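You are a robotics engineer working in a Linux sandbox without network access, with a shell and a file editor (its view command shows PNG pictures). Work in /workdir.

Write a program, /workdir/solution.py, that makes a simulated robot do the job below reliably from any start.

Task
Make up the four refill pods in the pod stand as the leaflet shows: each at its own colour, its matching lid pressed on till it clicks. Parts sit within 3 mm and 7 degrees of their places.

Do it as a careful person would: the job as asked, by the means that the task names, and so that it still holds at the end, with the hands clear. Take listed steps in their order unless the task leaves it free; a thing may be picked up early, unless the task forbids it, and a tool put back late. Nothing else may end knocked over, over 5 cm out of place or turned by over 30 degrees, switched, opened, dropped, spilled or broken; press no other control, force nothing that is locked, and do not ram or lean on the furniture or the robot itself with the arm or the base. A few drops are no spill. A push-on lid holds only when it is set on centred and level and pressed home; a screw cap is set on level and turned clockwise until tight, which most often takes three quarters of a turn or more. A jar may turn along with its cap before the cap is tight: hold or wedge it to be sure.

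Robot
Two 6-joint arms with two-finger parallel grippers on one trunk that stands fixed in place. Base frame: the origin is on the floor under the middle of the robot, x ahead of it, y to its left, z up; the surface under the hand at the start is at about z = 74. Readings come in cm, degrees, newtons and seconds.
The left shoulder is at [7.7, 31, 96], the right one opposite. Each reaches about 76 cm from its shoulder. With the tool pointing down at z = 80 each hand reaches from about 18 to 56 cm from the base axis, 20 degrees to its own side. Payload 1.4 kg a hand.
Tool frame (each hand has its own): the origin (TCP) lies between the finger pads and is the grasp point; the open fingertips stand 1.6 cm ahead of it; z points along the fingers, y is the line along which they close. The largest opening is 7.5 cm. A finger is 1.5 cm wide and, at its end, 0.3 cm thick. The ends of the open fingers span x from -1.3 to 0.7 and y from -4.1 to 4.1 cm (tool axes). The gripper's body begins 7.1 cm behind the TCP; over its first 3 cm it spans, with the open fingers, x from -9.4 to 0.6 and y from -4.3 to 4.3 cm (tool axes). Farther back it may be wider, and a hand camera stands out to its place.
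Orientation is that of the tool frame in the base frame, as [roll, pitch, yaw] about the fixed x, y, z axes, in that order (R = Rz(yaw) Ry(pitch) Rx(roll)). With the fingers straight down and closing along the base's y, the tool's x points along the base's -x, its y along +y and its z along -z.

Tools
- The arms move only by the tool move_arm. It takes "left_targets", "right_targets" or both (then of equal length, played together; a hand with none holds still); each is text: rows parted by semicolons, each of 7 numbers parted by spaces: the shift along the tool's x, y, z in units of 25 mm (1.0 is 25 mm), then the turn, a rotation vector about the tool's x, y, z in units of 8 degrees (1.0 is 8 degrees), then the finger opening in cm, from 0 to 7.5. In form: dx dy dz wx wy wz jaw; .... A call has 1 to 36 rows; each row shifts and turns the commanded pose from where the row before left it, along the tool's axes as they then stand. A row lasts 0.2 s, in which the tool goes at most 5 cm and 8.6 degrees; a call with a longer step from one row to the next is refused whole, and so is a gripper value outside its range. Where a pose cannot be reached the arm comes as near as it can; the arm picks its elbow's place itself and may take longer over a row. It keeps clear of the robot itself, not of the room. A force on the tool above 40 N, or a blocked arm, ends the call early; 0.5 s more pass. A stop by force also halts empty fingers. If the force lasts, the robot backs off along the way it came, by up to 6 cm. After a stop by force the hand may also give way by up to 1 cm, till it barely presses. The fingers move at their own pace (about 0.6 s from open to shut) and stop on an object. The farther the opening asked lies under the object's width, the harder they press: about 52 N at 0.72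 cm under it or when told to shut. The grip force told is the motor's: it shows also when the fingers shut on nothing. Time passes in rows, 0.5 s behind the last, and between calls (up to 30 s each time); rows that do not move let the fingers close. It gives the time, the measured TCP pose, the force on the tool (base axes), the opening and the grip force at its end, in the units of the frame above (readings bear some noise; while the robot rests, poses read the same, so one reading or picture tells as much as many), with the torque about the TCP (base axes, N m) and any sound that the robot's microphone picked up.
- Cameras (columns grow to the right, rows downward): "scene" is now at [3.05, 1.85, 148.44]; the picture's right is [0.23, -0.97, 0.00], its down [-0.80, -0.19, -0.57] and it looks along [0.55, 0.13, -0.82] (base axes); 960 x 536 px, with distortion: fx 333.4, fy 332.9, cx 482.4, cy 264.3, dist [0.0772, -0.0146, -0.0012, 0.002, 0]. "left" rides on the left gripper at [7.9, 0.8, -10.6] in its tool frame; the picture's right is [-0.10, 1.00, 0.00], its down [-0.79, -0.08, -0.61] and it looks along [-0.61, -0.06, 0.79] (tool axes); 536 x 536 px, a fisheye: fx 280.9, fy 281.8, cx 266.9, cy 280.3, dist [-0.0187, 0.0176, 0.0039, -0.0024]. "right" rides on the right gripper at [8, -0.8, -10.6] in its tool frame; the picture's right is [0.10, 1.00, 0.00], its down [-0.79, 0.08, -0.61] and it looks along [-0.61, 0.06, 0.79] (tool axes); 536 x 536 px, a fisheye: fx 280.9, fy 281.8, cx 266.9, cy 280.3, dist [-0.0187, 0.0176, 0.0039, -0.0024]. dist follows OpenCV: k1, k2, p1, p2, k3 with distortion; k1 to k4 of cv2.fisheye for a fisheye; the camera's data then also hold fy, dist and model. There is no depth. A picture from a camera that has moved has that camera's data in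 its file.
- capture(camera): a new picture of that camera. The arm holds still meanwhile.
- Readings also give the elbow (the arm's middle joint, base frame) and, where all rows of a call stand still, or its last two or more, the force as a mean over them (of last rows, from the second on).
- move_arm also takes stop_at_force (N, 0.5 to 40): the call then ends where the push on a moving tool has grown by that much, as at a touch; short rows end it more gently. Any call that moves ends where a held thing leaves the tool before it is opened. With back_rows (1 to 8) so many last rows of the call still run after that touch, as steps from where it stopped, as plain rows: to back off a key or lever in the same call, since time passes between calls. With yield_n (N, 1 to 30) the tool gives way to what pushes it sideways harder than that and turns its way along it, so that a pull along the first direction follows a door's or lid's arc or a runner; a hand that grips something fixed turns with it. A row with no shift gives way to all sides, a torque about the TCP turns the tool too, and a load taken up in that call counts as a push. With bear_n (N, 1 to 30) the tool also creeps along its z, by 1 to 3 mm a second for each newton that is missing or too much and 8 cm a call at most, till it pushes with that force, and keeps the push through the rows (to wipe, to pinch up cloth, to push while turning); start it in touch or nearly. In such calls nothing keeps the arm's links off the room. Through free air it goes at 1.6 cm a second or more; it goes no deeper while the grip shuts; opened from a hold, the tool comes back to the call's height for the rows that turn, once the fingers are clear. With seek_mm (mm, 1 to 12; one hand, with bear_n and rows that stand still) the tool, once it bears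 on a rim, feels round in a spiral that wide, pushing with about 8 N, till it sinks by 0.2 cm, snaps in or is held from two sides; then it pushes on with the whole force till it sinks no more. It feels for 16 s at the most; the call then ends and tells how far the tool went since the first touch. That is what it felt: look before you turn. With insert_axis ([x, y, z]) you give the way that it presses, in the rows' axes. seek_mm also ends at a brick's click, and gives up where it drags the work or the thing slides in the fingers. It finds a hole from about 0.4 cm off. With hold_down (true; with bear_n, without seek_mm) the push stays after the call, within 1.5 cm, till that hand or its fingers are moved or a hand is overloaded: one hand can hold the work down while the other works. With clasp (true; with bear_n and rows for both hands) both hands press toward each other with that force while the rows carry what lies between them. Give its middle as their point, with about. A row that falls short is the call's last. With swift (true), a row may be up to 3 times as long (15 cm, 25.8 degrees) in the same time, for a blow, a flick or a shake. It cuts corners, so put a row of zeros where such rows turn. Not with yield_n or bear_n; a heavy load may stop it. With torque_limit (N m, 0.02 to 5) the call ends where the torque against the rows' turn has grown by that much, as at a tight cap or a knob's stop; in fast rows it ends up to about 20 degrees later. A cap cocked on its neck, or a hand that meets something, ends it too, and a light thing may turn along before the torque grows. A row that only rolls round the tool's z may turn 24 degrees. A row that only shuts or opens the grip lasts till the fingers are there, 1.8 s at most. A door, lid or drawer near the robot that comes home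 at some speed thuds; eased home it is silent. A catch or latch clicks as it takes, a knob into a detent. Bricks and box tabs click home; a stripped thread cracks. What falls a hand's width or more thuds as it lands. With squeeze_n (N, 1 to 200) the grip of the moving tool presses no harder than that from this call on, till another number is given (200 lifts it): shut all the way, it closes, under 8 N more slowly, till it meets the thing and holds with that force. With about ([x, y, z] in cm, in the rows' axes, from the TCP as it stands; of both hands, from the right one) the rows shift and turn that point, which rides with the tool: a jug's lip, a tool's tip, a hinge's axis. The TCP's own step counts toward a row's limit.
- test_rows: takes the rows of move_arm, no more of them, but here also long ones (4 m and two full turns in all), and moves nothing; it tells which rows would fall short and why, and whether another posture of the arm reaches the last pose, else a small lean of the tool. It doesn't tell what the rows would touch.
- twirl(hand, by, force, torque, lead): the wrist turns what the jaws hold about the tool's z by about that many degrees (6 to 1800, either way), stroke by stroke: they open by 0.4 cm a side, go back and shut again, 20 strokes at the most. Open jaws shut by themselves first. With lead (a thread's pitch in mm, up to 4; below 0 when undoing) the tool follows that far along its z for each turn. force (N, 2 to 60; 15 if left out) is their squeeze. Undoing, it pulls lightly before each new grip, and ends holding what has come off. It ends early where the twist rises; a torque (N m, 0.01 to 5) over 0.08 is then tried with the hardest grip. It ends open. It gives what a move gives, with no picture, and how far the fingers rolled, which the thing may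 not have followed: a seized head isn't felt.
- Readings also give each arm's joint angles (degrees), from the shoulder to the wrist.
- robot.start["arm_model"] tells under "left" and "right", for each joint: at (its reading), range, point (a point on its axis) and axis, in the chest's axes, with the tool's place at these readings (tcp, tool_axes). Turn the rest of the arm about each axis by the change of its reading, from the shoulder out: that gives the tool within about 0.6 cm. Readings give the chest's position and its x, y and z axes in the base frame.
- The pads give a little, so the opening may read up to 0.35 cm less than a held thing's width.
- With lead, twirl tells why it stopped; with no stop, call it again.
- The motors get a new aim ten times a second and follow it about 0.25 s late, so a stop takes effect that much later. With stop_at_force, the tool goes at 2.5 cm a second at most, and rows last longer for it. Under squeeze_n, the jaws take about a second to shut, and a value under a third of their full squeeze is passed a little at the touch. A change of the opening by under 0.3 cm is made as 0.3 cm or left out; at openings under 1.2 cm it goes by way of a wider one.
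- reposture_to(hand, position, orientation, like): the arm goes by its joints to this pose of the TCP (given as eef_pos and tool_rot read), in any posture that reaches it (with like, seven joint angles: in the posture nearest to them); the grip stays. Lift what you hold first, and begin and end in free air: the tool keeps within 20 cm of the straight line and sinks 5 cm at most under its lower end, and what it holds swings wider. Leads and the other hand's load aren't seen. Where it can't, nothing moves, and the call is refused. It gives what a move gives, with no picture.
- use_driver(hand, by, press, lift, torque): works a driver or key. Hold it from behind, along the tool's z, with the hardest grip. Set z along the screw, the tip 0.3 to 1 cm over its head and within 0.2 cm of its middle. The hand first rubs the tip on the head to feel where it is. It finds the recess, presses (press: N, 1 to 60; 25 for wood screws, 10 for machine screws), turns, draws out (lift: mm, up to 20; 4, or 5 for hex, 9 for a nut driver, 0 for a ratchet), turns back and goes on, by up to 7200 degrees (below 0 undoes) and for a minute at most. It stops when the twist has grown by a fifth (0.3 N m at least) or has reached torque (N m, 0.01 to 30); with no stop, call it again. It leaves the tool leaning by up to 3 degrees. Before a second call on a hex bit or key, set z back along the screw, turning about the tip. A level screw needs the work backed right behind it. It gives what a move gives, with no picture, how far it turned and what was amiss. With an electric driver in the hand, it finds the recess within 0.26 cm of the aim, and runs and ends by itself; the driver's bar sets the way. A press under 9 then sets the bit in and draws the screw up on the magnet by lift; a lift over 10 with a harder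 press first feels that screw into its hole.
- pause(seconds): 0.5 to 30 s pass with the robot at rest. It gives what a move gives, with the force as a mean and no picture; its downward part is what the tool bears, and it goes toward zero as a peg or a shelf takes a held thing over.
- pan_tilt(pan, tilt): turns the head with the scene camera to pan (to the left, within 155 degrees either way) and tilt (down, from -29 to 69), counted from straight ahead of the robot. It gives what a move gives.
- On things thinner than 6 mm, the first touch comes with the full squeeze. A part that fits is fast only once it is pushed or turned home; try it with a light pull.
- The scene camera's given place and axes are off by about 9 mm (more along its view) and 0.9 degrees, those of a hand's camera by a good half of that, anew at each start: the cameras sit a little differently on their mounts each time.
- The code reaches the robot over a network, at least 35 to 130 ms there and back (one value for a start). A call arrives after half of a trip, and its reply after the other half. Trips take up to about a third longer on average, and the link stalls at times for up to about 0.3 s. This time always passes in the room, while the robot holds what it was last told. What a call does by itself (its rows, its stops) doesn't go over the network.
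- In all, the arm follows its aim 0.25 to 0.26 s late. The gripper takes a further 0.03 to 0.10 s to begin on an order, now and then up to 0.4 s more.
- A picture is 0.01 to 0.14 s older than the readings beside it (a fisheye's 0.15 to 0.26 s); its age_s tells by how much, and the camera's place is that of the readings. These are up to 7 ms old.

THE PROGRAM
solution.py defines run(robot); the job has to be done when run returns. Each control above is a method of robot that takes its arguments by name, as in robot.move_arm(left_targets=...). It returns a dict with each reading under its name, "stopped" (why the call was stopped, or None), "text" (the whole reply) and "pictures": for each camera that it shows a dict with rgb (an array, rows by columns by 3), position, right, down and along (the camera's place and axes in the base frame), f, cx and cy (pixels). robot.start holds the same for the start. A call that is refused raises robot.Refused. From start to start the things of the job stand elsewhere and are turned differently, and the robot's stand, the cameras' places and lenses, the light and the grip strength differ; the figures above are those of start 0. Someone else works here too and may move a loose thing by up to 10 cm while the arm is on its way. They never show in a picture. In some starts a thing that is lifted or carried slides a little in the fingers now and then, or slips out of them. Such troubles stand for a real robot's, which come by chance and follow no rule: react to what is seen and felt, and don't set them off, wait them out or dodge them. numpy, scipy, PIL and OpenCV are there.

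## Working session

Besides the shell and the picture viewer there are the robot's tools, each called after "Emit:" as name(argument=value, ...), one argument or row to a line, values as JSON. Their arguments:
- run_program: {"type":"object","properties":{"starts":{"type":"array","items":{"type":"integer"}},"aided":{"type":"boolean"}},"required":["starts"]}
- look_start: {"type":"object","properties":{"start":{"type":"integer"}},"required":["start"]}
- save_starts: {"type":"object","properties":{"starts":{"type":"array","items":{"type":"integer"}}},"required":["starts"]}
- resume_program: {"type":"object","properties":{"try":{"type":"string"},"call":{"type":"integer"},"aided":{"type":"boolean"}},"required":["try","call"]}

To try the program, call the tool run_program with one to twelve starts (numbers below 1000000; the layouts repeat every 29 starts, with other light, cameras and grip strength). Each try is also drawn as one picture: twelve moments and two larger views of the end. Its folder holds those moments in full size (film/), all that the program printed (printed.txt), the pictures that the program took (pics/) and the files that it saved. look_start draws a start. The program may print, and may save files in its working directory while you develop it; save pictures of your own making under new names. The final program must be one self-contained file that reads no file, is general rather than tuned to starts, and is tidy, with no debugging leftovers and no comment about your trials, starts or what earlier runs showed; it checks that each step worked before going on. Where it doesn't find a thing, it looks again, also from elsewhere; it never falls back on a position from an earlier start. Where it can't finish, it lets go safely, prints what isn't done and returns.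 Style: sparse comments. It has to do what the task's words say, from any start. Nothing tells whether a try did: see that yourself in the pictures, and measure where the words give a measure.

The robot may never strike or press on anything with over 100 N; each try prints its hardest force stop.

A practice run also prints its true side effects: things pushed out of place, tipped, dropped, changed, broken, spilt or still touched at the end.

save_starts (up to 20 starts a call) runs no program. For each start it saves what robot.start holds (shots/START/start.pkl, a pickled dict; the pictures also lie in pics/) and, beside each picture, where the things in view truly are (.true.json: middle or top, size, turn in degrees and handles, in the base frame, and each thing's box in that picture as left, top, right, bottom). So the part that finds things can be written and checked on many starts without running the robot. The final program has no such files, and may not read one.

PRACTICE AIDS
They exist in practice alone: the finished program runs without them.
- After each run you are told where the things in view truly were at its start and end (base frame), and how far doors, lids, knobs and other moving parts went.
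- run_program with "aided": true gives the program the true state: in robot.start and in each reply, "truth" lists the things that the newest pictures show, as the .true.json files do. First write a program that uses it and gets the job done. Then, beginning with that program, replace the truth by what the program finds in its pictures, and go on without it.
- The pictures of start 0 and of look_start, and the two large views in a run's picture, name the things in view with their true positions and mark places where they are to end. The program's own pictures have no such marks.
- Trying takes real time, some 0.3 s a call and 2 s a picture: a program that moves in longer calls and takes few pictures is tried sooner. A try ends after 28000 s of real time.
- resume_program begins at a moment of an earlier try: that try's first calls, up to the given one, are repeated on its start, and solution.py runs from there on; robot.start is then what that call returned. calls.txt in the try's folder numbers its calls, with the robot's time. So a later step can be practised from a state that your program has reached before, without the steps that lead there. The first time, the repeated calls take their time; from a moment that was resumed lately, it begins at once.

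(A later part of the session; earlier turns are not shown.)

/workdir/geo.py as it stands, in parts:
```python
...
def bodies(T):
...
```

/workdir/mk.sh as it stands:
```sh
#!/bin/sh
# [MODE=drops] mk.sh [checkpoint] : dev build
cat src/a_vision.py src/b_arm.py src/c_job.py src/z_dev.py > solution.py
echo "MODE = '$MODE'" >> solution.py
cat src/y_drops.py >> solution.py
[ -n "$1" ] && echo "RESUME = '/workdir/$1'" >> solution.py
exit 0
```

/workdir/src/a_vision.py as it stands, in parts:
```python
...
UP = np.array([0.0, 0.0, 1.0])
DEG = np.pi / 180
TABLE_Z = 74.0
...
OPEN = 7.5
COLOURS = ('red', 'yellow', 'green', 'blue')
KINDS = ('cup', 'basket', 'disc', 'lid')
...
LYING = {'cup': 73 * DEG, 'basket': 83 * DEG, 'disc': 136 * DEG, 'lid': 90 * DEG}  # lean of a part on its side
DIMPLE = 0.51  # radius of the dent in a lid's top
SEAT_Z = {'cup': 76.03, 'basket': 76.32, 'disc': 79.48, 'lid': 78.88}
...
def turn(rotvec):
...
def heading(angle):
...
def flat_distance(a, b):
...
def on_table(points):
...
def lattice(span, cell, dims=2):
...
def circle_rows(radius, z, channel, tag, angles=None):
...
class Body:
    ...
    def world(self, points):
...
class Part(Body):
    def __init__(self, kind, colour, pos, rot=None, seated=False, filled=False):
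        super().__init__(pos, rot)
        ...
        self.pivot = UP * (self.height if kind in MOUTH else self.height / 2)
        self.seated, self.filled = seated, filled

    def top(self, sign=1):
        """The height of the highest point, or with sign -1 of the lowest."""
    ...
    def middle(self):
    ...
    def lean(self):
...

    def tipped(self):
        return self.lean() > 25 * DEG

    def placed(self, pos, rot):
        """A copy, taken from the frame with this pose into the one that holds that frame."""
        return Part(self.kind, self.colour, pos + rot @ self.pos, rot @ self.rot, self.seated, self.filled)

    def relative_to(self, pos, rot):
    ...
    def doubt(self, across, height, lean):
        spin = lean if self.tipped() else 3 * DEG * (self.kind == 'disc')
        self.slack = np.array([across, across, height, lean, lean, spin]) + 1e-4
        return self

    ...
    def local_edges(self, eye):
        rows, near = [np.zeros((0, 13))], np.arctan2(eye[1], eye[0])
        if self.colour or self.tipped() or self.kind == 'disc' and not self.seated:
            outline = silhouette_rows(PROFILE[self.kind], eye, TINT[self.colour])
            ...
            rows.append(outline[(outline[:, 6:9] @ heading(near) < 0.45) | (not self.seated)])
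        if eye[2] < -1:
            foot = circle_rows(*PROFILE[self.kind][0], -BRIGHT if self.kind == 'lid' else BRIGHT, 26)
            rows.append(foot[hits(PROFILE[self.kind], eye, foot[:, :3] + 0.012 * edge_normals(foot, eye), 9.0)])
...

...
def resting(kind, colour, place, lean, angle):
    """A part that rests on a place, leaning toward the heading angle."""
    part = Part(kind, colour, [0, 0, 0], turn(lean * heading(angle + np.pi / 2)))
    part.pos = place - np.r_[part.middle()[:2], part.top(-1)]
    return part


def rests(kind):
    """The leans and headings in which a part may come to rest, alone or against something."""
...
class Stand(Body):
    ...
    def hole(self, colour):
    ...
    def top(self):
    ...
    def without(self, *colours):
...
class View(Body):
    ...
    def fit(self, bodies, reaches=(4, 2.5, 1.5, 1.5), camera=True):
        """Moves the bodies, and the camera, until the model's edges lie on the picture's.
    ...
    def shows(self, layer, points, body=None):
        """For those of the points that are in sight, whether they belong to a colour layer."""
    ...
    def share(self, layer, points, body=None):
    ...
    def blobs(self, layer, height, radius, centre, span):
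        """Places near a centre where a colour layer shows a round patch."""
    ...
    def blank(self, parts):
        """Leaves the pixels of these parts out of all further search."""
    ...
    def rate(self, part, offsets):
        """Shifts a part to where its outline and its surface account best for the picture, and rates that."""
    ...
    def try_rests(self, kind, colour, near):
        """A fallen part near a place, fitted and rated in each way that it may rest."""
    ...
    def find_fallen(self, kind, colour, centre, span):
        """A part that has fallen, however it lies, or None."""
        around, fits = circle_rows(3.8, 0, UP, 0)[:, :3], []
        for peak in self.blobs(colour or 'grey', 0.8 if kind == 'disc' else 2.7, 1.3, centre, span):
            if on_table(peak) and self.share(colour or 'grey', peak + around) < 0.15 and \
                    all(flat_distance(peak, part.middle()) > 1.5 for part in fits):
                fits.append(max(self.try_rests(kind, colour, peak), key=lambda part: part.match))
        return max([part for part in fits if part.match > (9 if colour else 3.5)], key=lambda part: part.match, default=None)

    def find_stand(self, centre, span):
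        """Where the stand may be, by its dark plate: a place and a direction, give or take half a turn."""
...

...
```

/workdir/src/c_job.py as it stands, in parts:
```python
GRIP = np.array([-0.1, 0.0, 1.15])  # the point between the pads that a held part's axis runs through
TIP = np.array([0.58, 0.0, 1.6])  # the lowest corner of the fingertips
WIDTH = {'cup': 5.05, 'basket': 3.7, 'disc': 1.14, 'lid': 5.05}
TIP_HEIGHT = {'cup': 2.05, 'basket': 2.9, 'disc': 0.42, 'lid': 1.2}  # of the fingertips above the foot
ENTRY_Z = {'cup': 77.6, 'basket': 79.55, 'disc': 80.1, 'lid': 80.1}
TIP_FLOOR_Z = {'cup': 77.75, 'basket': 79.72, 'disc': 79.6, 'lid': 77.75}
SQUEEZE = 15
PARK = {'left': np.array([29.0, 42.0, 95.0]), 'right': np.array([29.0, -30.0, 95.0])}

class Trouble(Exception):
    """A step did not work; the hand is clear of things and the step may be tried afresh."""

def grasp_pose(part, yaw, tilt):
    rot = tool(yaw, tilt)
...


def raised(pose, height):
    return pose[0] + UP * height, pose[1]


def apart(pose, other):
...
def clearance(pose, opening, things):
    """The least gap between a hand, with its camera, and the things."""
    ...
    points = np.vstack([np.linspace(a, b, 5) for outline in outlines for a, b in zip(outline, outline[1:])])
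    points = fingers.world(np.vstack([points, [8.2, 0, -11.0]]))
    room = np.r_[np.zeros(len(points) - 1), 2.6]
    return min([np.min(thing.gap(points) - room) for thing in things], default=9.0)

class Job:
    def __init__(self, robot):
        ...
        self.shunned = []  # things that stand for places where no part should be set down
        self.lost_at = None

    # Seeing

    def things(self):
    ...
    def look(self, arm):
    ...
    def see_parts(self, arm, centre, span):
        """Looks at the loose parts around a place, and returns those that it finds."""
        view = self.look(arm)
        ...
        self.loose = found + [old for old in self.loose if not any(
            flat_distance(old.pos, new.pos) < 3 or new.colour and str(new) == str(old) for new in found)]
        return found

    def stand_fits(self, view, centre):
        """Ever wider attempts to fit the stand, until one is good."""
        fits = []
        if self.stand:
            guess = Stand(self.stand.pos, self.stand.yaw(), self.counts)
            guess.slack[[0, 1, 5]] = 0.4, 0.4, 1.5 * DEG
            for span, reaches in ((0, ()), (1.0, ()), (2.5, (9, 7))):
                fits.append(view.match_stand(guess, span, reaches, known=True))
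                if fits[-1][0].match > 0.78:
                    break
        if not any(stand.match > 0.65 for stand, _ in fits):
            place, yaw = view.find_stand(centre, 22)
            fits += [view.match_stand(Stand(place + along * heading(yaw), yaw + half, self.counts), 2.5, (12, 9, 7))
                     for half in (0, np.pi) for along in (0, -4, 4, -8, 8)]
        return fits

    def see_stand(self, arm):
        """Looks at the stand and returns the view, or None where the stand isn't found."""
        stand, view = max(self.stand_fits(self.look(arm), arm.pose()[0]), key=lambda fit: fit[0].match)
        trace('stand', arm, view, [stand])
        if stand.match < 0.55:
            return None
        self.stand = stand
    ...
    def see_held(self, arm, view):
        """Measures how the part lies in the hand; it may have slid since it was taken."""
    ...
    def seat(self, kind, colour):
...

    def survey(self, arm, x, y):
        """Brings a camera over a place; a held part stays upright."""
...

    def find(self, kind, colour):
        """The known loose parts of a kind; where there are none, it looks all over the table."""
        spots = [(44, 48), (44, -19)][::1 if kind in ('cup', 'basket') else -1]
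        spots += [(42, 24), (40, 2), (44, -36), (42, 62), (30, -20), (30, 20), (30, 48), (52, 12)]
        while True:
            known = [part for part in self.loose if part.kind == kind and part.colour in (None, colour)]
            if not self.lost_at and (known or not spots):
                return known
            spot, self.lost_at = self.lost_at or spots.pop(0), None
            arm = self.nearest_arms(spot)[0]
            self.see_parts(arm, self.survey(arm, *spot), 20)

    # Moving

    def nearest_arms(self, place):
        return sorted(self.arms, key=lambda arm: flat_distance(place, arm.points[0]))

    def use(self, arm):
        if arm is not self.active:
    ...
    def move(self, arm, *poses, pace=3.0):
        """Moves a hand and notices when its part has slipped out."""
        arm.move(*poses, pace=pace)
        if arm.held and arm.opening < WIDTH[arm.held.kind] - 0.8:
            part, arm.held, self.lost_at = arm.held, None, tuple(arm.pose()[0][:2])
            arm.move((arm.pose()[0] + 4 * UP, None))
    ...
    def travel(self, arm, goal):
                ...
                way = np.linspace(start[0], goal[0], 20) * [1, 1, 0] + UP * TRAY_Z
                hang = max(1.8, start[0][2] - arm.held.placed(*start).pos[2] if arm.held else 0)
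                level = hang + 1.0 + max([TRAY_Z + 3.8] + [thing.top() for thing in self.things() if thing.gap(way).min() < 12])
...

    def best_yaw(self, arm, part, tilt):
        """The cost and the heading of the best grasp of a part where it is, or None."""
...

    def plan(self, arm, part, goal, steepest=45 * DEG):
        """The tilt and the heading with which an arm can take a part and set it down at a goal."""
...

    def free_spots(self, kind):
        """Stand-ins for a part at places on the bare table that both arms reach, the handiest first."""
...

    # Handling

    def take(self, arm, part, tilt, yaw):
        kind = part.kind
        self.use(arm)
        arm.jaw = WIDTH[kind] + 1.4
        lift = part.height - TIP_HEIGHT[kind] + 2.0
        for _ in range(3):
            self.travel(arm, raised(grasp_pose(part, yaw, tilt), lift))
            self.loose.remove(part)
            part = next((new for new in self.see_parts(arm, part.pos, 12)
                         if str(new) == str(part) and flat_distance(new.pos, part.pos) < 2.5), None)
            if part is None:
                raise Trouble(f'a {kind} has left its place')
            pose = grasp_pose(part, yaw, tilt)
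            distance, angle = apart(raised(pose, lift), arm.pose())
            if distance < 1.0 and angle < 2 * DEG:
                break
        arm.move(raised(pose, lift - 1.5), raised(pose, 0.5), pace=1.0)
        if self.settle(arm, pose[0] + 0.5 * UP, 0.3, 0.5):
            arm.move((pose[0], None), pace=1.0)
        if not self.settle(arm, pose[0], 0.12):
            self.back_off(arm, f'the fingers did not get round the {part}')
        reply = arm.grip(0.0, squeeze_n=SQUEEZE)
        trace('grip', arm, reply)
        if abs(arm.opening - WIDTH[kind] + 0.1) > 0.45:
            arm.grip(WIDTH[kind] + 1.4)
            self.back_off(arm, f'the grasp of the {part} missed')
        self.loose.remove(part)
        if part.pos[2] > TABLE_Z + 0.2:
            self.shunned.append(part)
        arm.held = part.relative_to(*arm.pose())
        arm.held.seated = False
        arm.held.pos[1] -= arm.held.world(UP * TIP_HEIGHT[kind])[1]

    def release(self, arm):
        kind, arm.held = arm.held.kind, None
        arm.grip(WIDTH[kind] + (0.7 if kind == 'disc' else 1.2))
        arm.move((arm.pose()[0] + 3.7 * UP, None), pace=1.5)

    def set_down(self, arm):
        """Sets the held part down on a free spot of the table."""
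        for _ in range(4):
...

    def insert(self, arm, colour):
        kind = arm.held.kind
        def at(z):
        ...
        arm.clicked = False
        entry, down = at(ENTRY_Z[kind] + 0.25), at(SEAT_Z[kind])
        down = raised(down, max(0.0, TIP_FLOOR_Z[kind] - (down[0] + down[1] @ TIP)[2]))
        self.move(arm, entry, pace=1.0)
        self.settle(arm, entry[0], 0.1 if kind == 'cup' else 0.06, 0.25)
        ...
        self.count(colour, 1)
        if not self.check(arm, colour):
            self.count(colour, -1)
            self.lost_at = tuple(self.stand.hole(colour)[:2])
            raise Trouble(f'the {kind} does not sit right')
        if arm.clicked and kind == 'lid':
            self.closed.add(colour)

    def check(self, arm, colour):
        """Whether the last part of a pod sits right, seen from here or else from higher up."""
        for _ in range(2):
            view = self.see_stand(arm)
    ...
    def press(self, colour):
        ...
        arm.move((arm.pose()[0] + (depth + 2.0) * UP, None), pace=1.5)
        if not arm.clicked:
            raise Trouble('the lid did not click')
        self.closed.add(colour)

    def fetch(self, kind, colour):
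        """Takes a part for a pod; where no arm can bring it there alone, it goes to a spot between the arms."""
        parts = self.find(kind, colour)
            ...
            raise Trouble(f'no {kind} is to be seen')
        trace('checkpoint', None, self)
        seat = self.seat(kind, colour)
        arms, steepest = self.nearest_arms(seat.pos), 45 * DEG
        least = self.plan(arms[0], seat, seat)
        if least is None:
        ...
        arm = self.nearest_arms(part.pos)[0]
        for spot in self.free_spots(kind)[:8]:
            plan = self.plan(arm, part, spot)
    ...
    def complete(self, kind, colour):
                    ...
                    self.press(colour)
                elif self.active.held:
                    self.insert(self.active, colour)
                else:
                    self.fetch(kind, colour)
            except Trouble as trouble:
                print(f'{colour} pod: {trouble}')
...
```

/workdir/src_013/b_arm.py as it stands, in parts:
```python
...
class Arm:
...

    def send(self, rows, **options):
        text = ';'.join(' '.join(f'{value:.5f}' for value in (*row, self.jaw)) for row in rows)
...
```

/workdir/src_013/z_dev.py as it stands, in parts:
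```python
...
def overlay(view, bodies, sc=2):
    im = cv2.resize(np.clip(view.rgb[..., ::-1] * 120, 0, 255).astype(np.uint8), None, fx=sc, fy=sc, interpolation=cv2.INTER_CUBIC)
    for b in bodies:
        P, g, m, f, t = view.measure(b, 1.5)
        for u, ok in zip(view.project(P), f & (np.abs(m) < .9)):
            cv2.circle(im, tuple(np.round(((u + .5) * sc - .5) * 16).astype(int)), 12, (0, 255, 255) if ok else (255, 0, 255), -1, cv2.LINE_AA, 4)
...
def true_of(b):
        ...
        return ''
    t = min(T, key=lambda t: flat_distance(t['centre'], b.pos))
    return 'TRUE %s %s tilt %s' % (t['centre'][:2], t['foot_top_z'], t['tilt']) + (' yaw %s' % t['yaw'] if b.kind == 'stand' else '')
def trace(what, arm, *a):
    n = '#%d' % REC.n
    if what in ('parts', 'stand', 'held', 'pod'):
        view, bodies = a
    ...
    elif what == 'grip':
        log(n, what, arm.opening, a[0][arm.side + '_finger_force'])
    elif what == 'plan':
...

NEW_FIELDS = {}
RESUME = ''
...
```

```bash
cd /workdir && export OMP_NUM_THREADS=1 OPENBLAS_NUM_THREADS=1 && python - <<'E'
def rep(a,b):
    global s
    assert s.count(a)==1,(s.count(a),a)
    s=s.replace(a,b)
def between(a,b,new):
    global s
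    i=s.index(a); j=s.index(b,i); s=s[:i]+new+s[j:]
s=open('src/a_vision.py').read()
between("        around, fits = circle_rows(3.8","    def find_stand",'''        around, fits = circle_rows(3.8, 0, UP, 0)[:, :3], []
        for peak in self.blobs(colour or 'grey', 0.8 if kind == 'disc' else 2.7, 2.0 if colour else 1.3, centre, span):
            grey = self.shows('grey', peak + around) > 0.7
            if on_table(peak) and (colour or grey.sum() < 0.15 * len(grey)):
                fits += self.try_rests(kind, colour, peak)
        return max([part for part in fits if part.match > (9 if colour else 3.5)], key=lambda part: part.match, default=None)

''')
rep("seated=False, filled=False):","seated=False, filled=False, fallen=False):")
rep("self.seated, self.filled = seated, filled","self.seated, self.filled, self.fallen = seated, filled, fallen")
rep("rot @ self.rot, self.seated, self.filled)","rot @ self.rot, self.seated, self.filled, self.fallen)")
rep("turn(lean * heading(angle + np.pi / 2)))","turn(lean * heading(angle + np.pi / 2)), fallen=True)")
rep("""    part.pos = place - np.r_[part.middle()[:2], part.top(-1)]
""","""    part.pos = place - part.base()
""")
rep("""    def tipped(self):
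        return self.lean() > 25 * DEG
""","""    def base(self):
        \"\"\"The place on which the part rests.\"\"\"
        return np.r_[self.middle()[:2], self.top(-1)]
""")
rep("""        spin = lean if self.tipped() else 3 * DEG * (self.kind == 'disc')
        self.slack = np.array([across, across, height, lean, lean, spin]) + 1e-4
""","""        self.slack = np.array([across, across, height, lean, lean, 3 * DEG * (self.kind == 'disc')]) + 1e-4
""")
rep("if self.colour or self.tipped() or","if self.colour or self.fallen or")
rep("        if eye[2] < -1:\n","        if eye[2] < -1 and self.fallen:\n")
open('src/a_vision.py','w').write(s)

s=open('src/c_job.py').read()
rep("SQUEEZE = 15\n","TILTS = (-32 * DEG, 42 * DEG)  # how far a hand can lean just over the table\nSQUEEZE = 15\n")
between("def grasp_pose","def raised",'''def above(pose, floor):
    """The pose, raised where need be to keep the fingertips over a floor."""
    return raised(pose, max(0.0, floor - (pose[0] + pose[1] @ TIP)[2]))


def grasp_pose(part, yaw, tilt):
    rot = tool(yaw, tilt)
    if part.fallen:
        return above((part.middle() - rot @ (GRIP - 0.2 * UP), rot), part.top(-1) + 0.35)
    point = part.world(UP * TIP_HEIGHT[part.kind]) + UP * (rot @ (GRIP - TIP))[2]
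    return point - rot @ GRIP, rot


def upright_tilt(axis):
    """The hand's tilt that makes an axis, given in tool axes, point up."""
    return np.arctan2(-axis[0], -axis[2])


def wide_opening(part):
    return 2 * part.radius + 1.7 if part.fallen else WIDTH[part.kind] + 1.4


''')
rep("""    points = fingers.world(np.vstack([points, [8.2, 0, -11.0]]))
""","""    points = fingers.world(np.vstack([points, np.linspace([-9.4, -4.3, -7.1], [-9.4, 4.3, -7.1], 4), [8.2, 0, -11.0]]))
""")
rep("""        self.lost_at = None

""","""        self.lost_at = None
        self.vain_presses = dict.fromkeys(COLOURS, 0)

""")
rep('''"""Looks at the loose parts around a place, and returns those that it finds."""''','''"""Looks at the loose parts around a place, and returns the view with those parts left out."""''')
rep("""for new in found)]
        return found
""","""for new in found)]
        view.blank(self.loose)
        return view

    def known(self, kind, colour, near=None):
        return [part for part in self.loose if part.kind == kind and part.colour in (None, colour)
                and (near is None or flat_distance(part.pos, near) < 2.5)]

    def see_fallen(self, arm, part):
        \"\"\"How a fallen part lies, judged from three sides; None where it turns out to stand upright.\"\"\"
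        scores = 0
        for swing in (-50, 50, 0):
            place = part.base()
            self.survey(arm, *place[:2], z=86.0, swing=swing * DEG)
            view = self.see_parts(arm, place, 12)
            if self.known(part.kind, part.colour, place):
                return None
            part = view.find_fallen(part.kind, part.colour, place, 4) or part
            fits = view.try_rests(part.kind, part.colour, part.middle())
            scores = scores + np.array([fit.match for fit in fits])
            trace('fallen', arm, view, [max(fits, key=lambda fit: fit.match)])
        if scores.max() < 3 * LEAST_SCORE[part.kind]:
            raise Trouble(f'what looked like a fallen {part} is none')
        return fits[scores.argmax()]
""")
between("    def survey(","    def find_stand",'''    def survey(self, arm, x, y, z=93.0, swing=0.0):
        """Brings a camera over a place; a held part stays upright."""
        place = np.array([x, y, z])
        self.use(arm)
        yaw = arm.bearing(place)
        rot = self.carrying(arm, place, yaw)[1] if arm.held else tool(yaw + swing, 12 * DEG)
        while not arm.reaches(place, rot) and flat_distance(place, arm.points[0]) > 34:
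            place = place - heading(yaw)
        self.travel(arm, (place, rot))
        return place + 3 * heading(yaw)

''')
between("    def find(self, kind","    # Moving",'''    def find(self, kind, colour):
        """The loose parts of a kind, or one that has fallen; where none is known, it looks all over the table."""
        spots = [(44, 48), (44, -19)][::1 if kind in ('cup', 'basket') else -1]
        spots += [(42, 24), (40, 2), (44, -36), (42, 62), (30, -20), (30, 20), (30, 48), (52, 12)]
        while self.lost_at or spots and not self.known(kind, colour):
            wanted = 1
            if self.lost_at and kind in ('basket', 'disc'):
                wanted = sum(not self.done(kind, other) for other in COLOURS)
            spot, self.lost_at = self.lost_at or spots.pop(0), None
            arm = self.nearest_arms(spot)[0]
            centre = self.survey(arm, *spot)
            view = self.see_parts(arm, centre, 20)
            fallen = len(self.known(kind, colour)) < wanted and view.find_fallen(kind, colour, centre, 20)
            if fallen:
                return [fallen]
        return self.known(kind, colour)

''')
rep("arm.opening < WIDTH[arm.held.kind] - 0.8:","arm.opening < WIDTH[arm.held.kind] / 2:")
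rep("start[0][2] - arm.held.placed(*start).pos[2] if arm.held else 0)","start[0][2] - arm.held.placed(*start).top(-1) + arm.held.fallen if arm.held else 0)")
between("    def best_yaw(","    def plan(",'''    def best_yaw(self, arm, part, *tilts):
        """The cost and the heading of the best grasp of a part where it is, or None."""
        things = [thing for thing in self.loose if flat_distance(thing.pos, part.pos) > 1.5] + [self.stand]
        for colour in COLOURS:
            if flat_distance(self.stand.hole(colour), part.pos) < 1.5:
                things[-1] = self.stand.without(colour)
        far = flat_distance(part.pos, arm.points[0]) > 45 and max(tilts) > 25 * DEG
        options = []
        for swing in (0, -15, 15, -30, 30, -45, 45, -60, 60, -80, 80)[:7 if far else 11]:
            yaw = arm.bearing(part.pos) + swing * DEG
            gap = min(clearance(grasp_pose(part, yaw, tilt), wide_opening(part), things) for tilt in tilts)
            if gap > 0.5 or not part.fallen:
                options.append((abs(swing) / 60 + 6 * max(0.0, 0.9 - gap), yaw))
        return next(((cost, yaw) for cost, yaw in sorted(options)
                     if all(arm.can_work_at(grasp_pose(part, yaw, tilt)) for tilt in tilts)), None)

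    def righting_plan(self, arm, part):
        """The tilt and the heading of the grasp that lets the wrist turn a fallen part up the farthest."""
        bearing, axis = arm.bearing(part.pos), part.rot[:, 2]
        swings = np.arange(-90, 91, 15) * DEG
        if np.hypot(*axis[:2]) > 0.3:
            swing = (np.arctan2(axis[1], axis[0]) - bearing) % np.pi
            swings = [swing + half for half in (0, -np.pi) if abs(swing + half) < 110 * DEG]
        options = []
        for swing in swings:
            for tilt in np.linspace(*TILTS, 11):
                pose = grasp_pose(part, bearing + swing, tilt)
                need, gap = upright_tilt(axis @ pose[1]), clearance(pose, wide_opening(part), self.things())
                cost = abs(need - np.clip(need, *TILTS)) / (12 * DEG) + abs(swing) + abs(tilt) + 6 * max(0.0, 0.7 - gap)
                options += [(cost, tilt, bearing + swing)] * (gap > -0.8)
        return next(((tilt, yaw) for _, tilt, yaw in sorted(options) if arm.can_work_at(grasp_pose(part, yaw, tilt))), None)

''')
between("    def free_spots(","    # Handling",'''    def free_spots(self, kind, arms):
        """Stand-ins for a part at places on the bare table, the handiest for these arms first."""
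        spots = lattice(44, 2.0) + [36, 4, TABLE_Z]
        spots = spots[(np.abs(spots[:, 0] - 41) < 14)
                      & np.all([thing.gap(spots) > 6 for thing in self.things() + self.shunned], 0)]
        spots = sorted(spots, key=lambda spot: max(flat_distance(spot, arm.points[0]) for arm in arms) + 1.5 * abs(spot[0] - 33))
        return [Part(kind, None, spot) for spot in spots[:40]]

    def held_tilt(self, arm):
        """The tilt that has the held part upright; one that can't be stood up in one go is laid on its side."""
        tilt = upright_tilt(arm.held.rot[:, 2])
        if not arm.held.fallen:
            return tilt
        left = tilt - np.clip(tilt, *TILTS)
        return np.clip(tilt - np.sign(left) * LYING[arm.held.kind] * (abs(left) > 24 * DEG), *TILTS)

    def carrying(self, arm, place, yaw):
        """The hand's pose that has its part resting on a place, as upright as can be."""
        rot = tool(yaw, self.held_tilt(arm))
        if not arm.held.fallen:
            rot = turn(np.cross(rot @ arm.held.rot[:, 2], UP)) @ rot
        return place - arm.held.placed(np.zeros(3), rot).base(), rot

''')
between("    def take(","    def insert(",'''    def take(self, arm, part, tilt, yaw):
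        kind = part.kind
        self.use(arm)
        arm.jaw = wide_opening(part)
        lift = part.height - TIP_HEIGHT[kind] + 2.0
        for _ in range(3):
            self.travel(arm, raised(grasp_pose(part, yaw, tilt), lift))
            self.loose.remove(part)
            self.see_parts(arm, part.pos, 12)
            part = next(iter(self.known(kind, part.colour, part.pos)), None)
            if part is None:
                raise Trouble(f'a {kind} has left its place')
            pose = grasp_pose(part, yaw, tilt)
            distance, angle = apart(raised(pose, lift), arm.pose())
            if distance < 1.0 and angle < 2 * DEG:
                break
        self.grasp(arm, part, pose, lift)
        self.loose.remove(part)
        if part.pos[2] > TABLE_Z + 0.2:
            self.shunned.append(part)

    def take_fallen(self, part):
        arm = self.nearest_arms(part.pos)[0]
        arm.jaw = OPEN
        part = self.see_fallen(arm, part)
        if part is None:
            return
        plan = self.righting_plan(arm, part)
        if plan is None:
            raise Trouble(f'the fallen {part} cannot be taken')
        tilt, yaw = plan
        trace('plan', arm, part, 'up', plan)
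        arm.jaw = wide_opening(part)
        self.travel(arm, raised(grasp_pose(part, yaw, tilt), 5.0))
        view = self.see_parts(arm, part.middle(), 12)
        view.rate(part, lattice(0.7, 0.1))
        trace('fallen', arm, view, [part])
        self.lost_at = tuple(part.middle()[:2])
        self.grasp(arm, part, grasp_pose(part, yaw, tilt), 5.0)

    def retake(self, arm, colour):
        """Takes the last part of a pod out again, to set it in afresh."""
        self.count(colour, -1)
        part = self.seat(KINDS[self.counts[colour]], colour)
        plan = self.plan(arm, part, part)
        self.lost_at = tuple(part.pos[:2])
        if plan:
            pose = above(grasp_pose(part, plan[1], plan[0]), TIP_FLOOR_Z[part.kind])
            arm.grip(WIDTH[part.kind] + RELEASE_PLAY[part.kind])
            self.travel(arm, raised(pose, 3.0))
            self.grasp(arm, part, pose, 3.0)
            self.lost_at = None

    def grasp(self, arm, part, pose, lift):
        """Goes down on a part from lift above the pose, and shuts the fingers on it."""
        jaw = arm.jaw
        arm.move(raised(pose, lift - 1.5), raised(pose, 0.5), pace=1.0)
        if self.settle(arm, pose[0] + 0.5 * UP, 0.3, 0.5):
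            arm.move((pose[0], None), pace=1.0)
        if not self.settle(arm, pose[0], 0.12):
            self.back_off(arm, f'the fingers did not get round the {part}')
        arm.grip(0.0, squeeze_n=SQUEEZE)
        trace('grip', arm)
        width = WIDTH[part.kind]
        if arm.opening < 0.7 * width if part.fallen else abs(arm.opening - width + 0.1) > 0.45:
            arm.grip(jaw)
            self.back_off(arm, f'the grasp of the {part} missed')
        arm.held = part.relative_to(*arm.pose())
        arm.held.seated = False
        arm.held.pos[1] -= arm.held.world(UP * TIP_HEIGHT[part.kind])[1]

    def release(self, arm):
        part, arm.held = arm.held, None
        arm.grip(OPEN if part.fallen else WIDTH[part.kind] + RELEASE_PLAY[part.kind])
        arm.move((arm.pose()[0] + 3.7 * UP, None), pace=1.5)

    def set_down(self, arm):
        """Sets the held part down on a free spot of the table."""
        part = arm.held
        for _ in range(4):
            spots = self.free_spots(part.kind, [arm] if part.fallen else self.arms)
            options = ((spot, self.best_yaw(arm, resting(part.kind, None, spot.pos, LYING[part.kind], 0.0), *TILTS) if part.fallen
                        else self.best_yaw(arm, spot, self.held_tilt(arm))) for spot in spots)
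            spot, (_, yaw) = next((option for option in options if option[1]), (None, (0, 0)))
            if spot is None:
                break
            self.travel(arm, self.carrying(arm, spot.pos + 5 * UP, yaw))
            view = self.look(arm)
            if not part.fallen:
                self.see_held(arm, view)
            trace('spot', arm, view, [view.held])
            if view.share('table', lattice(3.5, 0.25) + spot.pos) < 0.9:
                self.shunned.append(spot)
                continue
            pose = self.carrying(arm, spot.pos, yaw)
            self.move(arm, raised(pose, 0.8), pace=1.5)
            self.move(arm, (pose[0] - 0.05 * UP, None), pace=0.5)
            trace('settle', arm, pose[0])
            if part.fallen:
                self.lost_at = tuple(spot.pos[:2])
            else:
                self.loose.append(Part(part.kind, part.colour, spot.pos))
            return self.release(arm)
        raise Trouble('there is no free spot on the table')

''')
rep("SQUEEZE = 15\n","RELEASE_PLAY = {'cup': 1.2, 'basket': 1.2, 'disc': 0.7, 'lid': 1.2}\nSQUEEZE = 15\n")
rep("""        entry, down = at(ENTRY_Z[kind] + 0.25), at(SEAT_Z[kind])
        down = raised(down, max(0.0, TIP_FLOOR_Z[kind] - (down[0] + down[1] @ TIP)[2]))
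""","""        entry, down = at(ENTRY_Z[kind] + 0.25), above(at(SEAT_Z[kind]), TIP_FLOOR_Z[kind])
""")
rep("""        if not self.check(arm, colour):
            self.count(colour, -1)
            self.lost_at = tuple(self.stand.hole(colour)[:2])
            raise Trouble(f'the {kind} does not sit right')
        if arm.clicked and kind == 'lid':
            self.closed.add(colour)
""","""        if arm.clicked and kind == 'lid':
            self.closed.add(colour)
        elif not self.check(arm, colour):
            self.retake(arm, colour)
            raise Trouble(f'the {kind} did not sit right')
""")
rep("""            if not self.check(arm, colour):
                raise Trouble('the lid does not sit right')
""","""            if not self.check(arm, colour):
                self.retake(arm, colour)
                raise Trouble('the lid did not sit right')
""")
rep("""        if not arm.clicked:
            raise Trouble('the lid did not click')
""","""        if not arm.clicked:
            self.vain_presses[colour] += 1
            if self.vain_presses[colour] == 2:
                self.retake(arm, colour)
            raise Trouble('the lid did not click')
""")
rep("""        trace('checkpoint', None, self)
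""","""        trace('checkpoint', None, self)
        if parts[0].fallen:
            return self.take_fallen(parts[0])
""")
rep("self.free_spots(kind)[:8]","self.free_spots(kind, self.arms)[:8]")
rep("""                elif self.active.held:
                    self.insert(self.active, colour)
                else:
                    self.fetch(kind, colour)
""","""                elif not self.active.held:
                    self.fetch(kind, colour)
                elif self.active.held.fallen:
                    self.set_down(self.active)
                else:
                    self.insert(self.active, colour)
""")
open('src/c_job.py','w').write(s)

s=open('src/a_vision.py').read()
rep("DIMPLE = ","LEAST_SCORE = {'cup': 9.0, 'basket': 3.5, 'disc': 3.5, 'lid': 9.0}  # for a fallen part to count as seen\nDIMPLE = ")
rep("part.match > (9 if colour else 3.5)]","part.match > LEAST_SCORE[kind]]")
rep("""        around, fits = circle_rows(3.8, 0, UP, 0)[:, :3], []
""","""        colour = colour if kind in ('cup', 'lid') else None
        around, fits = circle_rows(3.8, 0, UP, 0)[:, :3], []
""")
open('src/a_vision.py','w').write(s)
s=open('src/b_arm.py').read()
rep("    def send(self","""    def can_work_at(self, pose):
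        return self.reaches(pose[0] + UP * max(3.0, 85.0 - pose[0][2]), pose[1]) and self.reaches(*pose)

    def send(self""")
open('src/b_arm.py','w').write(s)
s=open('src/z_dev.py').read()
rep("if what in ('parts', 'stand', 'held', 'pod'):","if what in ('parts', 'stand', 'held', 'pod', 'fallen', 'spot'):")
rep("""        else:
            for b in bodies:
""","""        elif what in ('fallen', 'spot'):
            b = bodies[0]
            log(n, what, str(b), b.middle(), 'lean', b.lean() / DEG, 'head', np.arctan2(b.rot[1, 2], b.rot[0, 2]) / DEG, 'm', b.match, true_of(b))
        else:
            for b in bodies:
""")
rep("log(n, what, arm.opening, a[0][arm.side + '_finger_force'])","log(n, what, arm.opening)")
rep("NEW_FIELDS = {}","NEW_FIELDS = {'vain_presses': dict.fromkeys(COLOURS, 0)}\nPart.fallen = False")
rep("flat_distance(t['centre'], b.pos))","flat_distance(t['centre'], b.pos if b.kind == 'stand' else b.middle()))")
open('src/z_dev.py','w').write(s)
E
./mk.sh; python - <<'E'
import pickle
L=pickle.load(open('/workdir/runs/013_start27/rec.pkl','rb'))['rec']; r=L[136][2]; print(r['stopped'], r['left_grip_width'], r['left_eef_pos'])
E
(timeout 550 python tmp/t38.py 013 011_start8 011_start5 011_start9 > tmp/o1.txt 2>&1 &  timeout 550 python tmp/t33.py a basket cup > tmp/o2.txt 2>&1; wait); paste -d';' - - - - < tmp/o1.txt; grep -c . tmp/o2.txt; grep -E "NONE|Error" tmp/o2.txt
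```

```text
stopped in row 6 (left hand): the held thing left the tool; the commanded pose is now the measured one 1.64 [39.41, 36.8, 85.69]
start14 6 0s ;start14 156 0s ;start26 6 0s ;start26 163 8s 
start27 6 0s ;start27 141 0s ;start27 162 7s basket 49 -37 l180 s6.9  | disc 51 -39 l180 s6.9 ['spreader disc'];start28 6 0s 
start28 150 13s basket 49 -24 l180 s5.6 ['spreader disc'] | disc 51 -24 l180 s7.9 ['spreader disc'];start6 6 0s ;start6 153 0s ;start8 4 0s 
start8 136 6s basket 53 -20 l180 s6.1  | disc 55 -19 l180 s7.4 ['spreader disc'];start8 159 0s ;start5 4 0s ;start5 124 1s 
start9 4 0s ;start9 138 7s basket 50 -17 l180 s4.4  | disc 52 -16 l180 s7.4 ['spreader disc'];;
61
11 20 92 t 53 NONE []
38 24 28 t 83 NONE []
39 24 28 t 83 NONE []
```

```bash
cd /workdir && python - <<'E'
s=open('src/c_job.py').read()
a="""        arm.move(*poses, pace=pace)
        if arm.held and arm.opening < WIDTH[arm.held.kind] / 2:
"""
b="""        stopped = arm.move(*poses, pace=pace)['stopped']
        if arm.held and ('left the tool' in str(stopped) or arm.opening < WIDTH[arm.held.kind] / 2):
"""
assert a in s
open('src/c_job.py','w').write(s.replace(a,b))
import pickle
for k in (20,22,24,23):
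    L=pickle.load(open(f'runs/012_start{k}/rec.pkl','rb')); n=max(L['states'])
    pickle.dump(L['states'][n][0],open(f'runs/012_start{k}/ck{n-2:03d}.pkl','wb')); print(k,n-2)
E
tail -2 runs/012_start24/calls.txt | cut -c1-150
```

```text
20 214
22 205
24 175
23 195
177 350.4 s capture
178 356.0 s move_arm
```

```bash
cd /workdir && ./mk.sh runs/012_start24/ck175.pkl && tail -1 solution.py
```

```text
RESUME = '/workdir/runs/012_start24/ck175.pkl'
```

Emit:
resume_program(
  try="012_start24",
  call=175,
  aided=true,
)

```text
start 24: the program ran to its end; ended at 349 s after 0 calls; force stops 0; side effects: none; picture: runs/014_start24/film.png
truly, at the start (base frame, cm): pod stand middle [41.5, 18.0, 75.8], turned 8.0 degrees; pod cup middle [51.2, 38.9, 76.1], turned -7.0 degrees; coffee basket middle [45.5, 54.9, 76.3], turned -7.0 degrees; spreader disc middle [43.5, -7.1, 75.0], turned 0.0 degrees; pod cup middle [46.3, 62.5, 76.1], turned -7.0 degrees; coffee basket middle [43.7, 39.8, 76.3], turned -7.0 degrees; spreader disc middle [43.5, -22.3, 75.0], turned 0.0 degrees; pod cup middle [44.1, 48.3, 76.1], turned -110.0 degrees; coffee basket middle [53.9, 61.6, 76.3], turned -7.0 degrees; spreader disc middle [51.1, -14.7, 75.0], turned 0.0 degrees; pod cup middle [53.0, 54.0, 76.1], turned -7.0 degrees; coffee basket middle [52.1, 46.5, 76.3], turned -7.0 degrees; spreader disc middle [51.1, -29.9, 75.0], turned 0.0 degrees; pod lid middle [43.5, -29.9, 75.6], turned 0.0 degrees; pod lid middle [51.1, -7.1, 75.6], turned 0.0 degrees; pod lid middle [43.5, -14.7, 75.6], turned 0.0 degrees
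truly, at the end (base frame, cm): pod stand middle [41.5, 18.0, 75.8], turned 8.0 degrees; pod cup middle [49.0, 49.7, 76.1], turned 6.0 degrees; coffee basket middle [37.7, 63.1, 75.7], turned -55.0 degrees; spreader disc middle [43.4, -5.7, 75.0], turned 6.0 degrees; pod cup middle [45.3, 60.3, 76.6], turned 21.0 degrees; coffee basket middle [42.7, 41.6, 76.1], turned -2.0 degrees; spreader disc middle [43.2, -22.6, 75.0], turned 3.0 degrees; pod cup middle [43.8, 47.9, 76.1], turned -104.0 degrees; coffee basket middle [53.9, 61.6, 76.3], turned -7.0 degrees; spreader disc middle [51.1, -14.7, 75.0], turned 0.0 degrees; pod cup middle [54.1, 50.3, 76.1], turned 9.0 degrees; coffee basket middle [47.4, 40.1, 76.1], turned -110.0 degrees; spreader disc middle [51.1, -30.5, 75.0], turned 5.0 degrees; pod lid middle [44.8, -26.4, 75.6], turned -49.0 degrees; pod lid middle [51.4, -6.6, 75.6], turned -1.0 degrees; pod lid middle [44.7, -14.1, 75.6], turned -2.0 degrees
e
    self.fetch(kind, colour)
    ~~~~~~~~~~^^^^^^^^^^^^^^
  File "solution.py", line 1444, in fetch
    trace('plan', arm, part, colour, plan)
    ~~~~~^^^^^^^^^^^^^^^^^^^^^^^^^^^^^^^^^
  File "solution.py", line 1583, in trace
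    log('\n' + n, 'PLAN', arm.side, str(a[0]), a[0].pos, '->', a[1], 'tilt', a[2][0] / DEG, 'swing', (a[2][1] - arm.bearing(a[0].pos)) / DEG, 't', REC.rec[-1][2].get('time'))
                                                                                                                                                   ~~~~~~~^^^^
IndexError: list index out of range
```

```bash
cd /workdir && sed -i "s/, 't', REC.rec\[-1\]\[2\].get('time'))/)/" src/z_dev.py && ./mk.sh runs/012_start24/ck175.pkl && tail -1 solution.py
```

```text
RESUME = '/workdir/runs/012_start24/ck175.pkl'
```

Emit:
resume_program(
  try="012_start24",
  call=175,
  aided=true,
)

```text
start 24: the program ran to its end; ended at 444 s after 46 calls; force stops 0; side effects: none; picture: runs/015_start24/film.png
truly, at the start (base frame, cm): pod stand middle [41.5, 18.0, 75.8], turned 8.0 degrees; pod cup middle [51.2, 38.9, 76.1], turned -7.0 degrees; coffee basket middle [45.5, 54.9, 76.3], turned -7.0 degrees; spreader disc middle [43.5, -7.1, 75.0], turned 0.0 degrees; pod cup middle [46.3, 62.5, 76.1], turned -7.0 degrees; coffee basket middle [43.7, 39.8, 76.3], turned -7.0 degrees; spreader disc middle [43.5, -22.3, 75.0], turned 0.0 degrees; pod cup middle [44.1, 48.3, 76.1], turned -110.0 degrees; coffee basket middle [53.9, 61.6, 76.3], turned -7.0 degrees; spreader disc middle [51.1, -14.7, 75.0], turned 0.0 degrees; pod cup middle [53.0, 54.0, 76.1], turned -7.0 degrees; coffee basket middle [52.1, 46.5, 76.3], turned -7.0 degrees; spreader disc middle [51.1, -29.9, 75.0], turned 0.0 degrees; pod lid middle [43.5, -29.9, 75.6], turned 0.0 degrees; pod lid middle [51.1, -7.1, 75.6], turned 0.0 degrees; pod lid middle [43.5, -14.7, 75.6], turned 0.0 degrees
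truly, at the end (base frame, cm): pod stand middle [41.5, 18.0, 75.8], turned 8.0 degrees; pod cup middle [49.0, 49.7, 76.1], turned 6.0 degrees; coffee basket middle [37.7, 63.1, 75.7], turned -55.0 degrees; spreader disc middle [43.4, -5.7, 75.0], turned 6.0 degrees; pod cup middle [45.3, 60.3, 76.6], turned 21.0 degrees; coffee basket middle [42.7, 41.6, 76.1], turned -2.0 degrees; spreader disc middle [43.2, -22.6, 75.0], turned 3.0 degrees; pod cup middle [45.4, 18.6, 77.7], turned -144.0 degrees; coffee basket middle [53.9, 61.6, 76.3], turned -7.0 degrees; spreader disc middle [51.1, -14.7, 75.0], turned 0.0 degrees; pod cup middle [53.1, 19.7, 77.7], turned -25.0 degrees; coffee basket middle [47.4, 40.1, 76.1], turned -110.0 degrees; spreader disc middle [51.1, -30.5, 75.0], turned 5.0 degrees; pod lid middle [44.8, -26.4, 75.6], turned -49.0 degrees; pod lid middle [51.4, -6.6, 75.6], turned -1.0 degrees; pod lid middle [44.7, -14.1, 75.6], turned -2.0 degrees
te(kind, colour)
    ~~~~~~~~~~~~~^^^^^^^^^^^^^^
  File "solution.py", line 1469, in complete
    self.fetch(kind, colour)
    ~~~~~~~~~~^^^^^^^^^^^^^^
  File "solution.py", line 1432, in fetch
    return self.take_fallen(parts[0])
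           ~~~~~~~~~~~~~~~~^^^^^^^^^^
  File "solution.py", line 1255, in take_fallen
    plan = self.righting_plan(arm, part)
  File "solution.py", line 1188, in righting_plan
    options += [(cost, tilt, bearing + swing)] * (gap > -0.8)
               ~~~~~~~~~~~~~~~~~~~~~~~~~~~~~~~~^~~~~~~~~~~~~~
TypeError: can't multiply sequence by non-int of type 'numpy.bool'
```

```bash
cd /workdir && python - <<'E'
s=open('src/c_job.py').read()
a="""                options += [(cost, tilt, bearing + swing)] * (gap > -0.8)
"""
b="""                if gap > -0.8:
                    options.append((cost, tilt, bearing + swing))
"""
assert a in s
open('src/c_job.py','w').write(s.replace(a,b))
E
grep -E "fallen|PLAN|TROUBLE" runs/015_start24/debug.txt | cut -c1-170; ls runs/015_start24/*.pkl; tail -3 runs/015_start24/calls.txt; ./mk.sh $(ls runs/015_start24/ck*.pkl | tail -1); tail -1 solution.py
```

```text
#0 PLAN left blue cup [55.53 50.69 74.36] -> blue tilt 20.0 swing 0.0
#18 PLAN left green cup [45.15 48.27 74.41] -> green tilt 8.0 swing 0.0
#40 fallen yellow cup [46.49 60.65 76.58] lean 73.0 head -120.0 m 17.22 TRUE [45.3, 60.3] [73.2, 80.0] tilt 74
#43 fallen yellow cup [46.28 60.84 76.58] lean 73.0 head -120.0 m 21.27 TRUE [45.3, 60.3] [73.2, 80.0] tilt 74
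#46 fallen yellow cup [46.54 60.69 76.58] lean 73.0 head -120.0 m 21.16 TRUE [45.3, 60.3] [73.2, 80.0] tilt 74
    return self.take_fallen(parts[0])
  File "solution.py", line 1255, in take_fallen
runs/015_start24/ck175.pkl
runs/015_start24/ck193.pkl
runs/015_start24/ck212.pkl
runs/015_start24/rec.pkl
219 442.5 s move_arm
220 443.6 s pause
221 443.6 s capture
RESUME = '/workdir/runs/015_start24/ck212.pkl'
```

Emit:
resume_program(
  try="015_start24",
  call=212,
  aided=true,
)

```text
start 24: the program ran to its end; ended at 516 s after 42 calls; force stops 0; side effects: pod cup1 is still touched; picture: runs/016_start24/film.png
truly, at the start (base frame, cm): pod stand middle [41.5, 18.0, 75.8], turned 8.0 degrees; pod cup middle [51.2, 38.9, 76.1], turned -7.0 degrees; coffee basket middle [45.5, 54.9, 76.3], turned -7.0 degrees; spreader disc middle [43.5, -7.1, 75.0], turned 0.0 degrees; pod cup middle [46.3, 62.5, 76.1], turned -7.0 degrees; coffee basket middle [43.7, 39.8, 76.3], turned -7.0 degrees; spreader disc middle [43.5, -22.3, 75.0], turned 0.0 degrees; pod cup middle [44.1, 48.3, 76.1], turned -110.0 degrees; coffee basket middle [53.9, 61.6, 76.3], turned -7.0 degrees; spreader disc middle [51.1, -14.7, 75.0], turned 0.0 degrees; pod cup middle [53.0, 54.0, 76.1], turned -7.0 degrees; coffee basket middle [52.1, 46.5, 76.3], turned -7.0 degrees; spreader disc middle [51.1, -29.9, 75.0], turned 0.0 degrees; pod lid middle [43.5, -29.9, 75.6], turned 0.0 degrees; pod lid middle [51.1, -7.1, 75.6], turned 0.0 degrees; pod lid middle [43.5, -14.7, 75.6], turned 0.0 degrees
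truly, at the end (base frame, cm): pod stand middle [41.5, 18.0, 75.8], turned 8.0 degrees; pod cup middle [49.0, 49.7, 76.1], turned 6.0 degrees; coffee basket middle [37.7, 63.1, 75.7], turned -55.0 degrees; spreader disc middle [43.4, -5.7, 75.0], turned 6.0 degrees; pod cup middle [28.8, 2.6, 82.6], turned -18.0 degrees; coffee basket middle [42.7, 41.6, 76.1], turned -2.0 degrees; spreader disc middle [43.2, -22.6, 75.0], turned 3.0 degrees; pod cup middle [45.4, 18.6, 77.7], turned -144.0 degrees; coffee basket middle [53.9, 61.6, 76.3], turned -7.0 degrees; spreader disc middle [51.1, -14.7, 75.0], turned 0.0 degrees; pod cup middle [53.1, 19.7, 77.7], turned -25.0 degrees; coffee basket middle [47.4, 40.1, 76.1], turned -110.0 degrees; spreader disc middle [51.1, -30.5, 75.0], turned 5.0 degrees; pod lid middle [44.8, -26.4, 75.6], turned -49.0 degrees; pod lid middle [51.4, -6.6, 75.6], turned -1.0 degrees; pod lid middle [44.7, -14.1, 75.6], turned -2.0 degrees
yellow pod: there is no free spot on the table
yellow pod: the left hand did not get to its place
yellow pod: the left hand did not get to its place
yellow pod: the left hand did not get to its place
yellow pod: the left hand did not get to its place
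yellow pod: the left hand did not get to its place
1632, in _run
    job.work()
    ~~~~~~~~^^
  File "solution.py", line 1488, in work
    self.complete(kind, colour)
    ~~~~~~~~~~~~~^^^^^^^^^^^^^^
  File "solution.py", line 1480, in complete
    self.set_down(self.active)
    ~~~~~~~~~~~~~^^^^^^^^^^^^^
  File "solution.py", line 1315, in set_down
    self.travel(arm, self.carrying(arm, spot.pos + 5 * UP, yaw))
    ~~~~~~~~~~~^^^^^^^^^^^^^^^^^^^^^^^^^^^^^^^^^^^^^^^^^^^^^^^^^
  File "solution.py", line 1141, in travel
    raise Trouble(f'the {arm.side} hand did not get to its place')
<run_path>.Trouble: the left hand did not get to its place
```

```bash
cd /workdir && grep -v "parts left" runs/016_start24/debug.txt | cut -c1-220 | head -40; cat tmp/t6.py
```

```text
#6 fallen yellow cup [46.41 60.58 76.58] lean 73.0 head -120.0 m 16.27 TRUE [45.3, 60.3] [73.2, 80.0] tilt 74
#9 fallen yellow cup [46.27 60.9  76.58] lean 73.0 head -120.0 m 21.5 TRUE [45.3, 60.3] [73.2, 80.0] tilt 74
#12 fallen yellow cup [46.53 60.69 76.58] lean 73.0 head -120.0 m 20.45 TRUE [45.3, 60.3] [73.2, 80.0] tilt 74

#12 PLAN left yellow cup [47.36 62.14 76.07] -> up tilt 42.0 swing 22.16
#15 fallen yellow cup [46.43 60.79 76.58] lean 73.0 head -120.0 m 21.76 TRUE [45.3, 60.3] [73.2, 80.0] tilt 74
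#16 settle [ 0.04 -0.07  0.48] F [-0.7 -0.1  0.9] w 6.9
#17 settle [ 0.06  0.01 -0.1 ] F [ 0.2 -0.5  0.5] w 6.9
#18 grip 4.81
#21 spot yellow cup [31.98 29.83 80.88] lean 0.59 head -104.57 m 0.0 TRUE [31.0, 29.5] [78.6, 82.5] tilt 3
#24 spot yellow cup [32.09 40.13 80.48] lean 0.22 head 95.66 m 0.0 TRUE [31.1, 39.6] [78.2, 82.1] tilt 4
#27 spot yellow cup [28.08 48.15 80.85] lean 0.24 head 12.85 m 0.0 TRUE [27.1, 47.6] [78.6, 82.5] tilt 3
#30 spot yellow cup [31.83  3.91 80.8 ] lean 0.18 head -172.34 m 0.0 TRUE [31.1, 3.8] [78.4, 82.4] tilt 4
#30 TROUBLE there is no free spot on the table
   #31 ['left hand out of reach, approached as far as the arm can: row 6 (row 6: joint 4 at its end (1 is at the shoulder); short by 0.3 cm and 6.0 degrees)']
   #32 ['left hand out of reach, approached as far as the arm can: row 2 (row 2: joint 4 at its end (1 is at the shoulder); short by 0.4 cm and 7.0 degrees)']
#32 TROUBLE the left hand did not get to its place
   #33 ['left hand out of reach, approached as far as the arm can: row 2 (row 2: joint 4 at its end (1 is at the shoulder); short by 0.3 cm and 7.0 degrees)']
   #34 ['left hand out of reach, approached as far as the arm can: row 1 (row 1: joint 4 at its end (1 is at the shoulder); short by 0.3 cm and 6.0 degrees)']
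#34 TROUBLE the left hand did not get to its place
   #35 ['left hand out of reach, approached as far as the arm can: row 1 (row 1: joint 4 at its end (1 is at the shoulder); short by 0.3 cm and 6.0 degrees)']
   #36 ['left hand out of reach, approached as far as the arm can: row 1 (row 1: joint 4 at its end (1 is at the shoulder); short by 0.3 cm and 6.0 degrees)']
#36 TROUBLE the left hand did not get to its place
   #37 ['left hand out of reach, approached as far as the arm can: row 1 (row 1: joint 4 at its end (1 is at the shoulder); short by 0.3 cm and 6.0 degrees)']
   #38 ['left hand out of reach, approached as far as the arm can: row 1 (row 1: joint 4 at its end (1 is at the shoulder); short by 0.3 cm and 6.0 degrees)']
#38 TROUBLE the left hand did not get to its place
   #39 ['left hand out of reach, approached as far as the arm can: row 1 (row 1: joint 4 at its end (1 is at the shoulder); short by 0.3 cm and 6.0 degrees)']
   #40 ['left hand out of reach, approached as far as the arm can: row 1 (row 1: joint 4 at its end (1 is at the shoulder); short by 0.4 cm and 6.0 degrees)']
#40 TROUBLE the left hand did not get to its place
   #41 ['left hand out of reach, approached as far as the arm can: row 2 (row 2: joint 4 at its end (1 is at the shoulder); short by 0.4 cm and 6.0 degrees)']
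   #42 ['left hand out of reach, approached as far as the arm can: row 1 (row 1: joint 4 at its end (1 is at the shoulder); short by 0.3 cm and 6.0 degrees)']
Traceback (most recent call last):
  File "solution.py", line 1646, in run
    _run(rec)
    ~~~~^^^^^
  File "solution.py", line 1632, in _run
    job.work()
    ~~~~~~~~^^
  File "solution.py", line 1488, in work
    self.complete(kind, colour)
import sys; sys.path.insert(0,'/workdir')
from off import *
r=Run(sys.argv[1]); a,b=int(sys.argv[2]),int(sys.argv[3])
prev=None
for n in range(a,b+1):
    name,k,s=r.rec[n-1]
    if name!='move_arm':
        print(n,name,[(t['name'][-6:],t['centre'],t['tilt']) for t in s.get('truth',[]) if prev is not None and flat_distance(t['centre'],prev)<4]); continue
    side='left' if 'left_targets' in k else 'right'
    rows=np.array([[float(x) for x in row.split()] for row in k[side+'_targets'].split(';')])
    R=Rotation.from_euler('xyz',s[side+'_tool_rot'],degrees=True).as_matrix()
    p=np.array(s[side+'_eef_pos'])
    print(n,len(rows),'cmd',R@rows[:,:3].sum(0)*2.5,'got',p-prev if prev is not None else '', 'pos',p,'F',s[side+'_wrist_force'],'w',s[side+'_grip_width'],s['stopped'] or '')
    prev=p
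```

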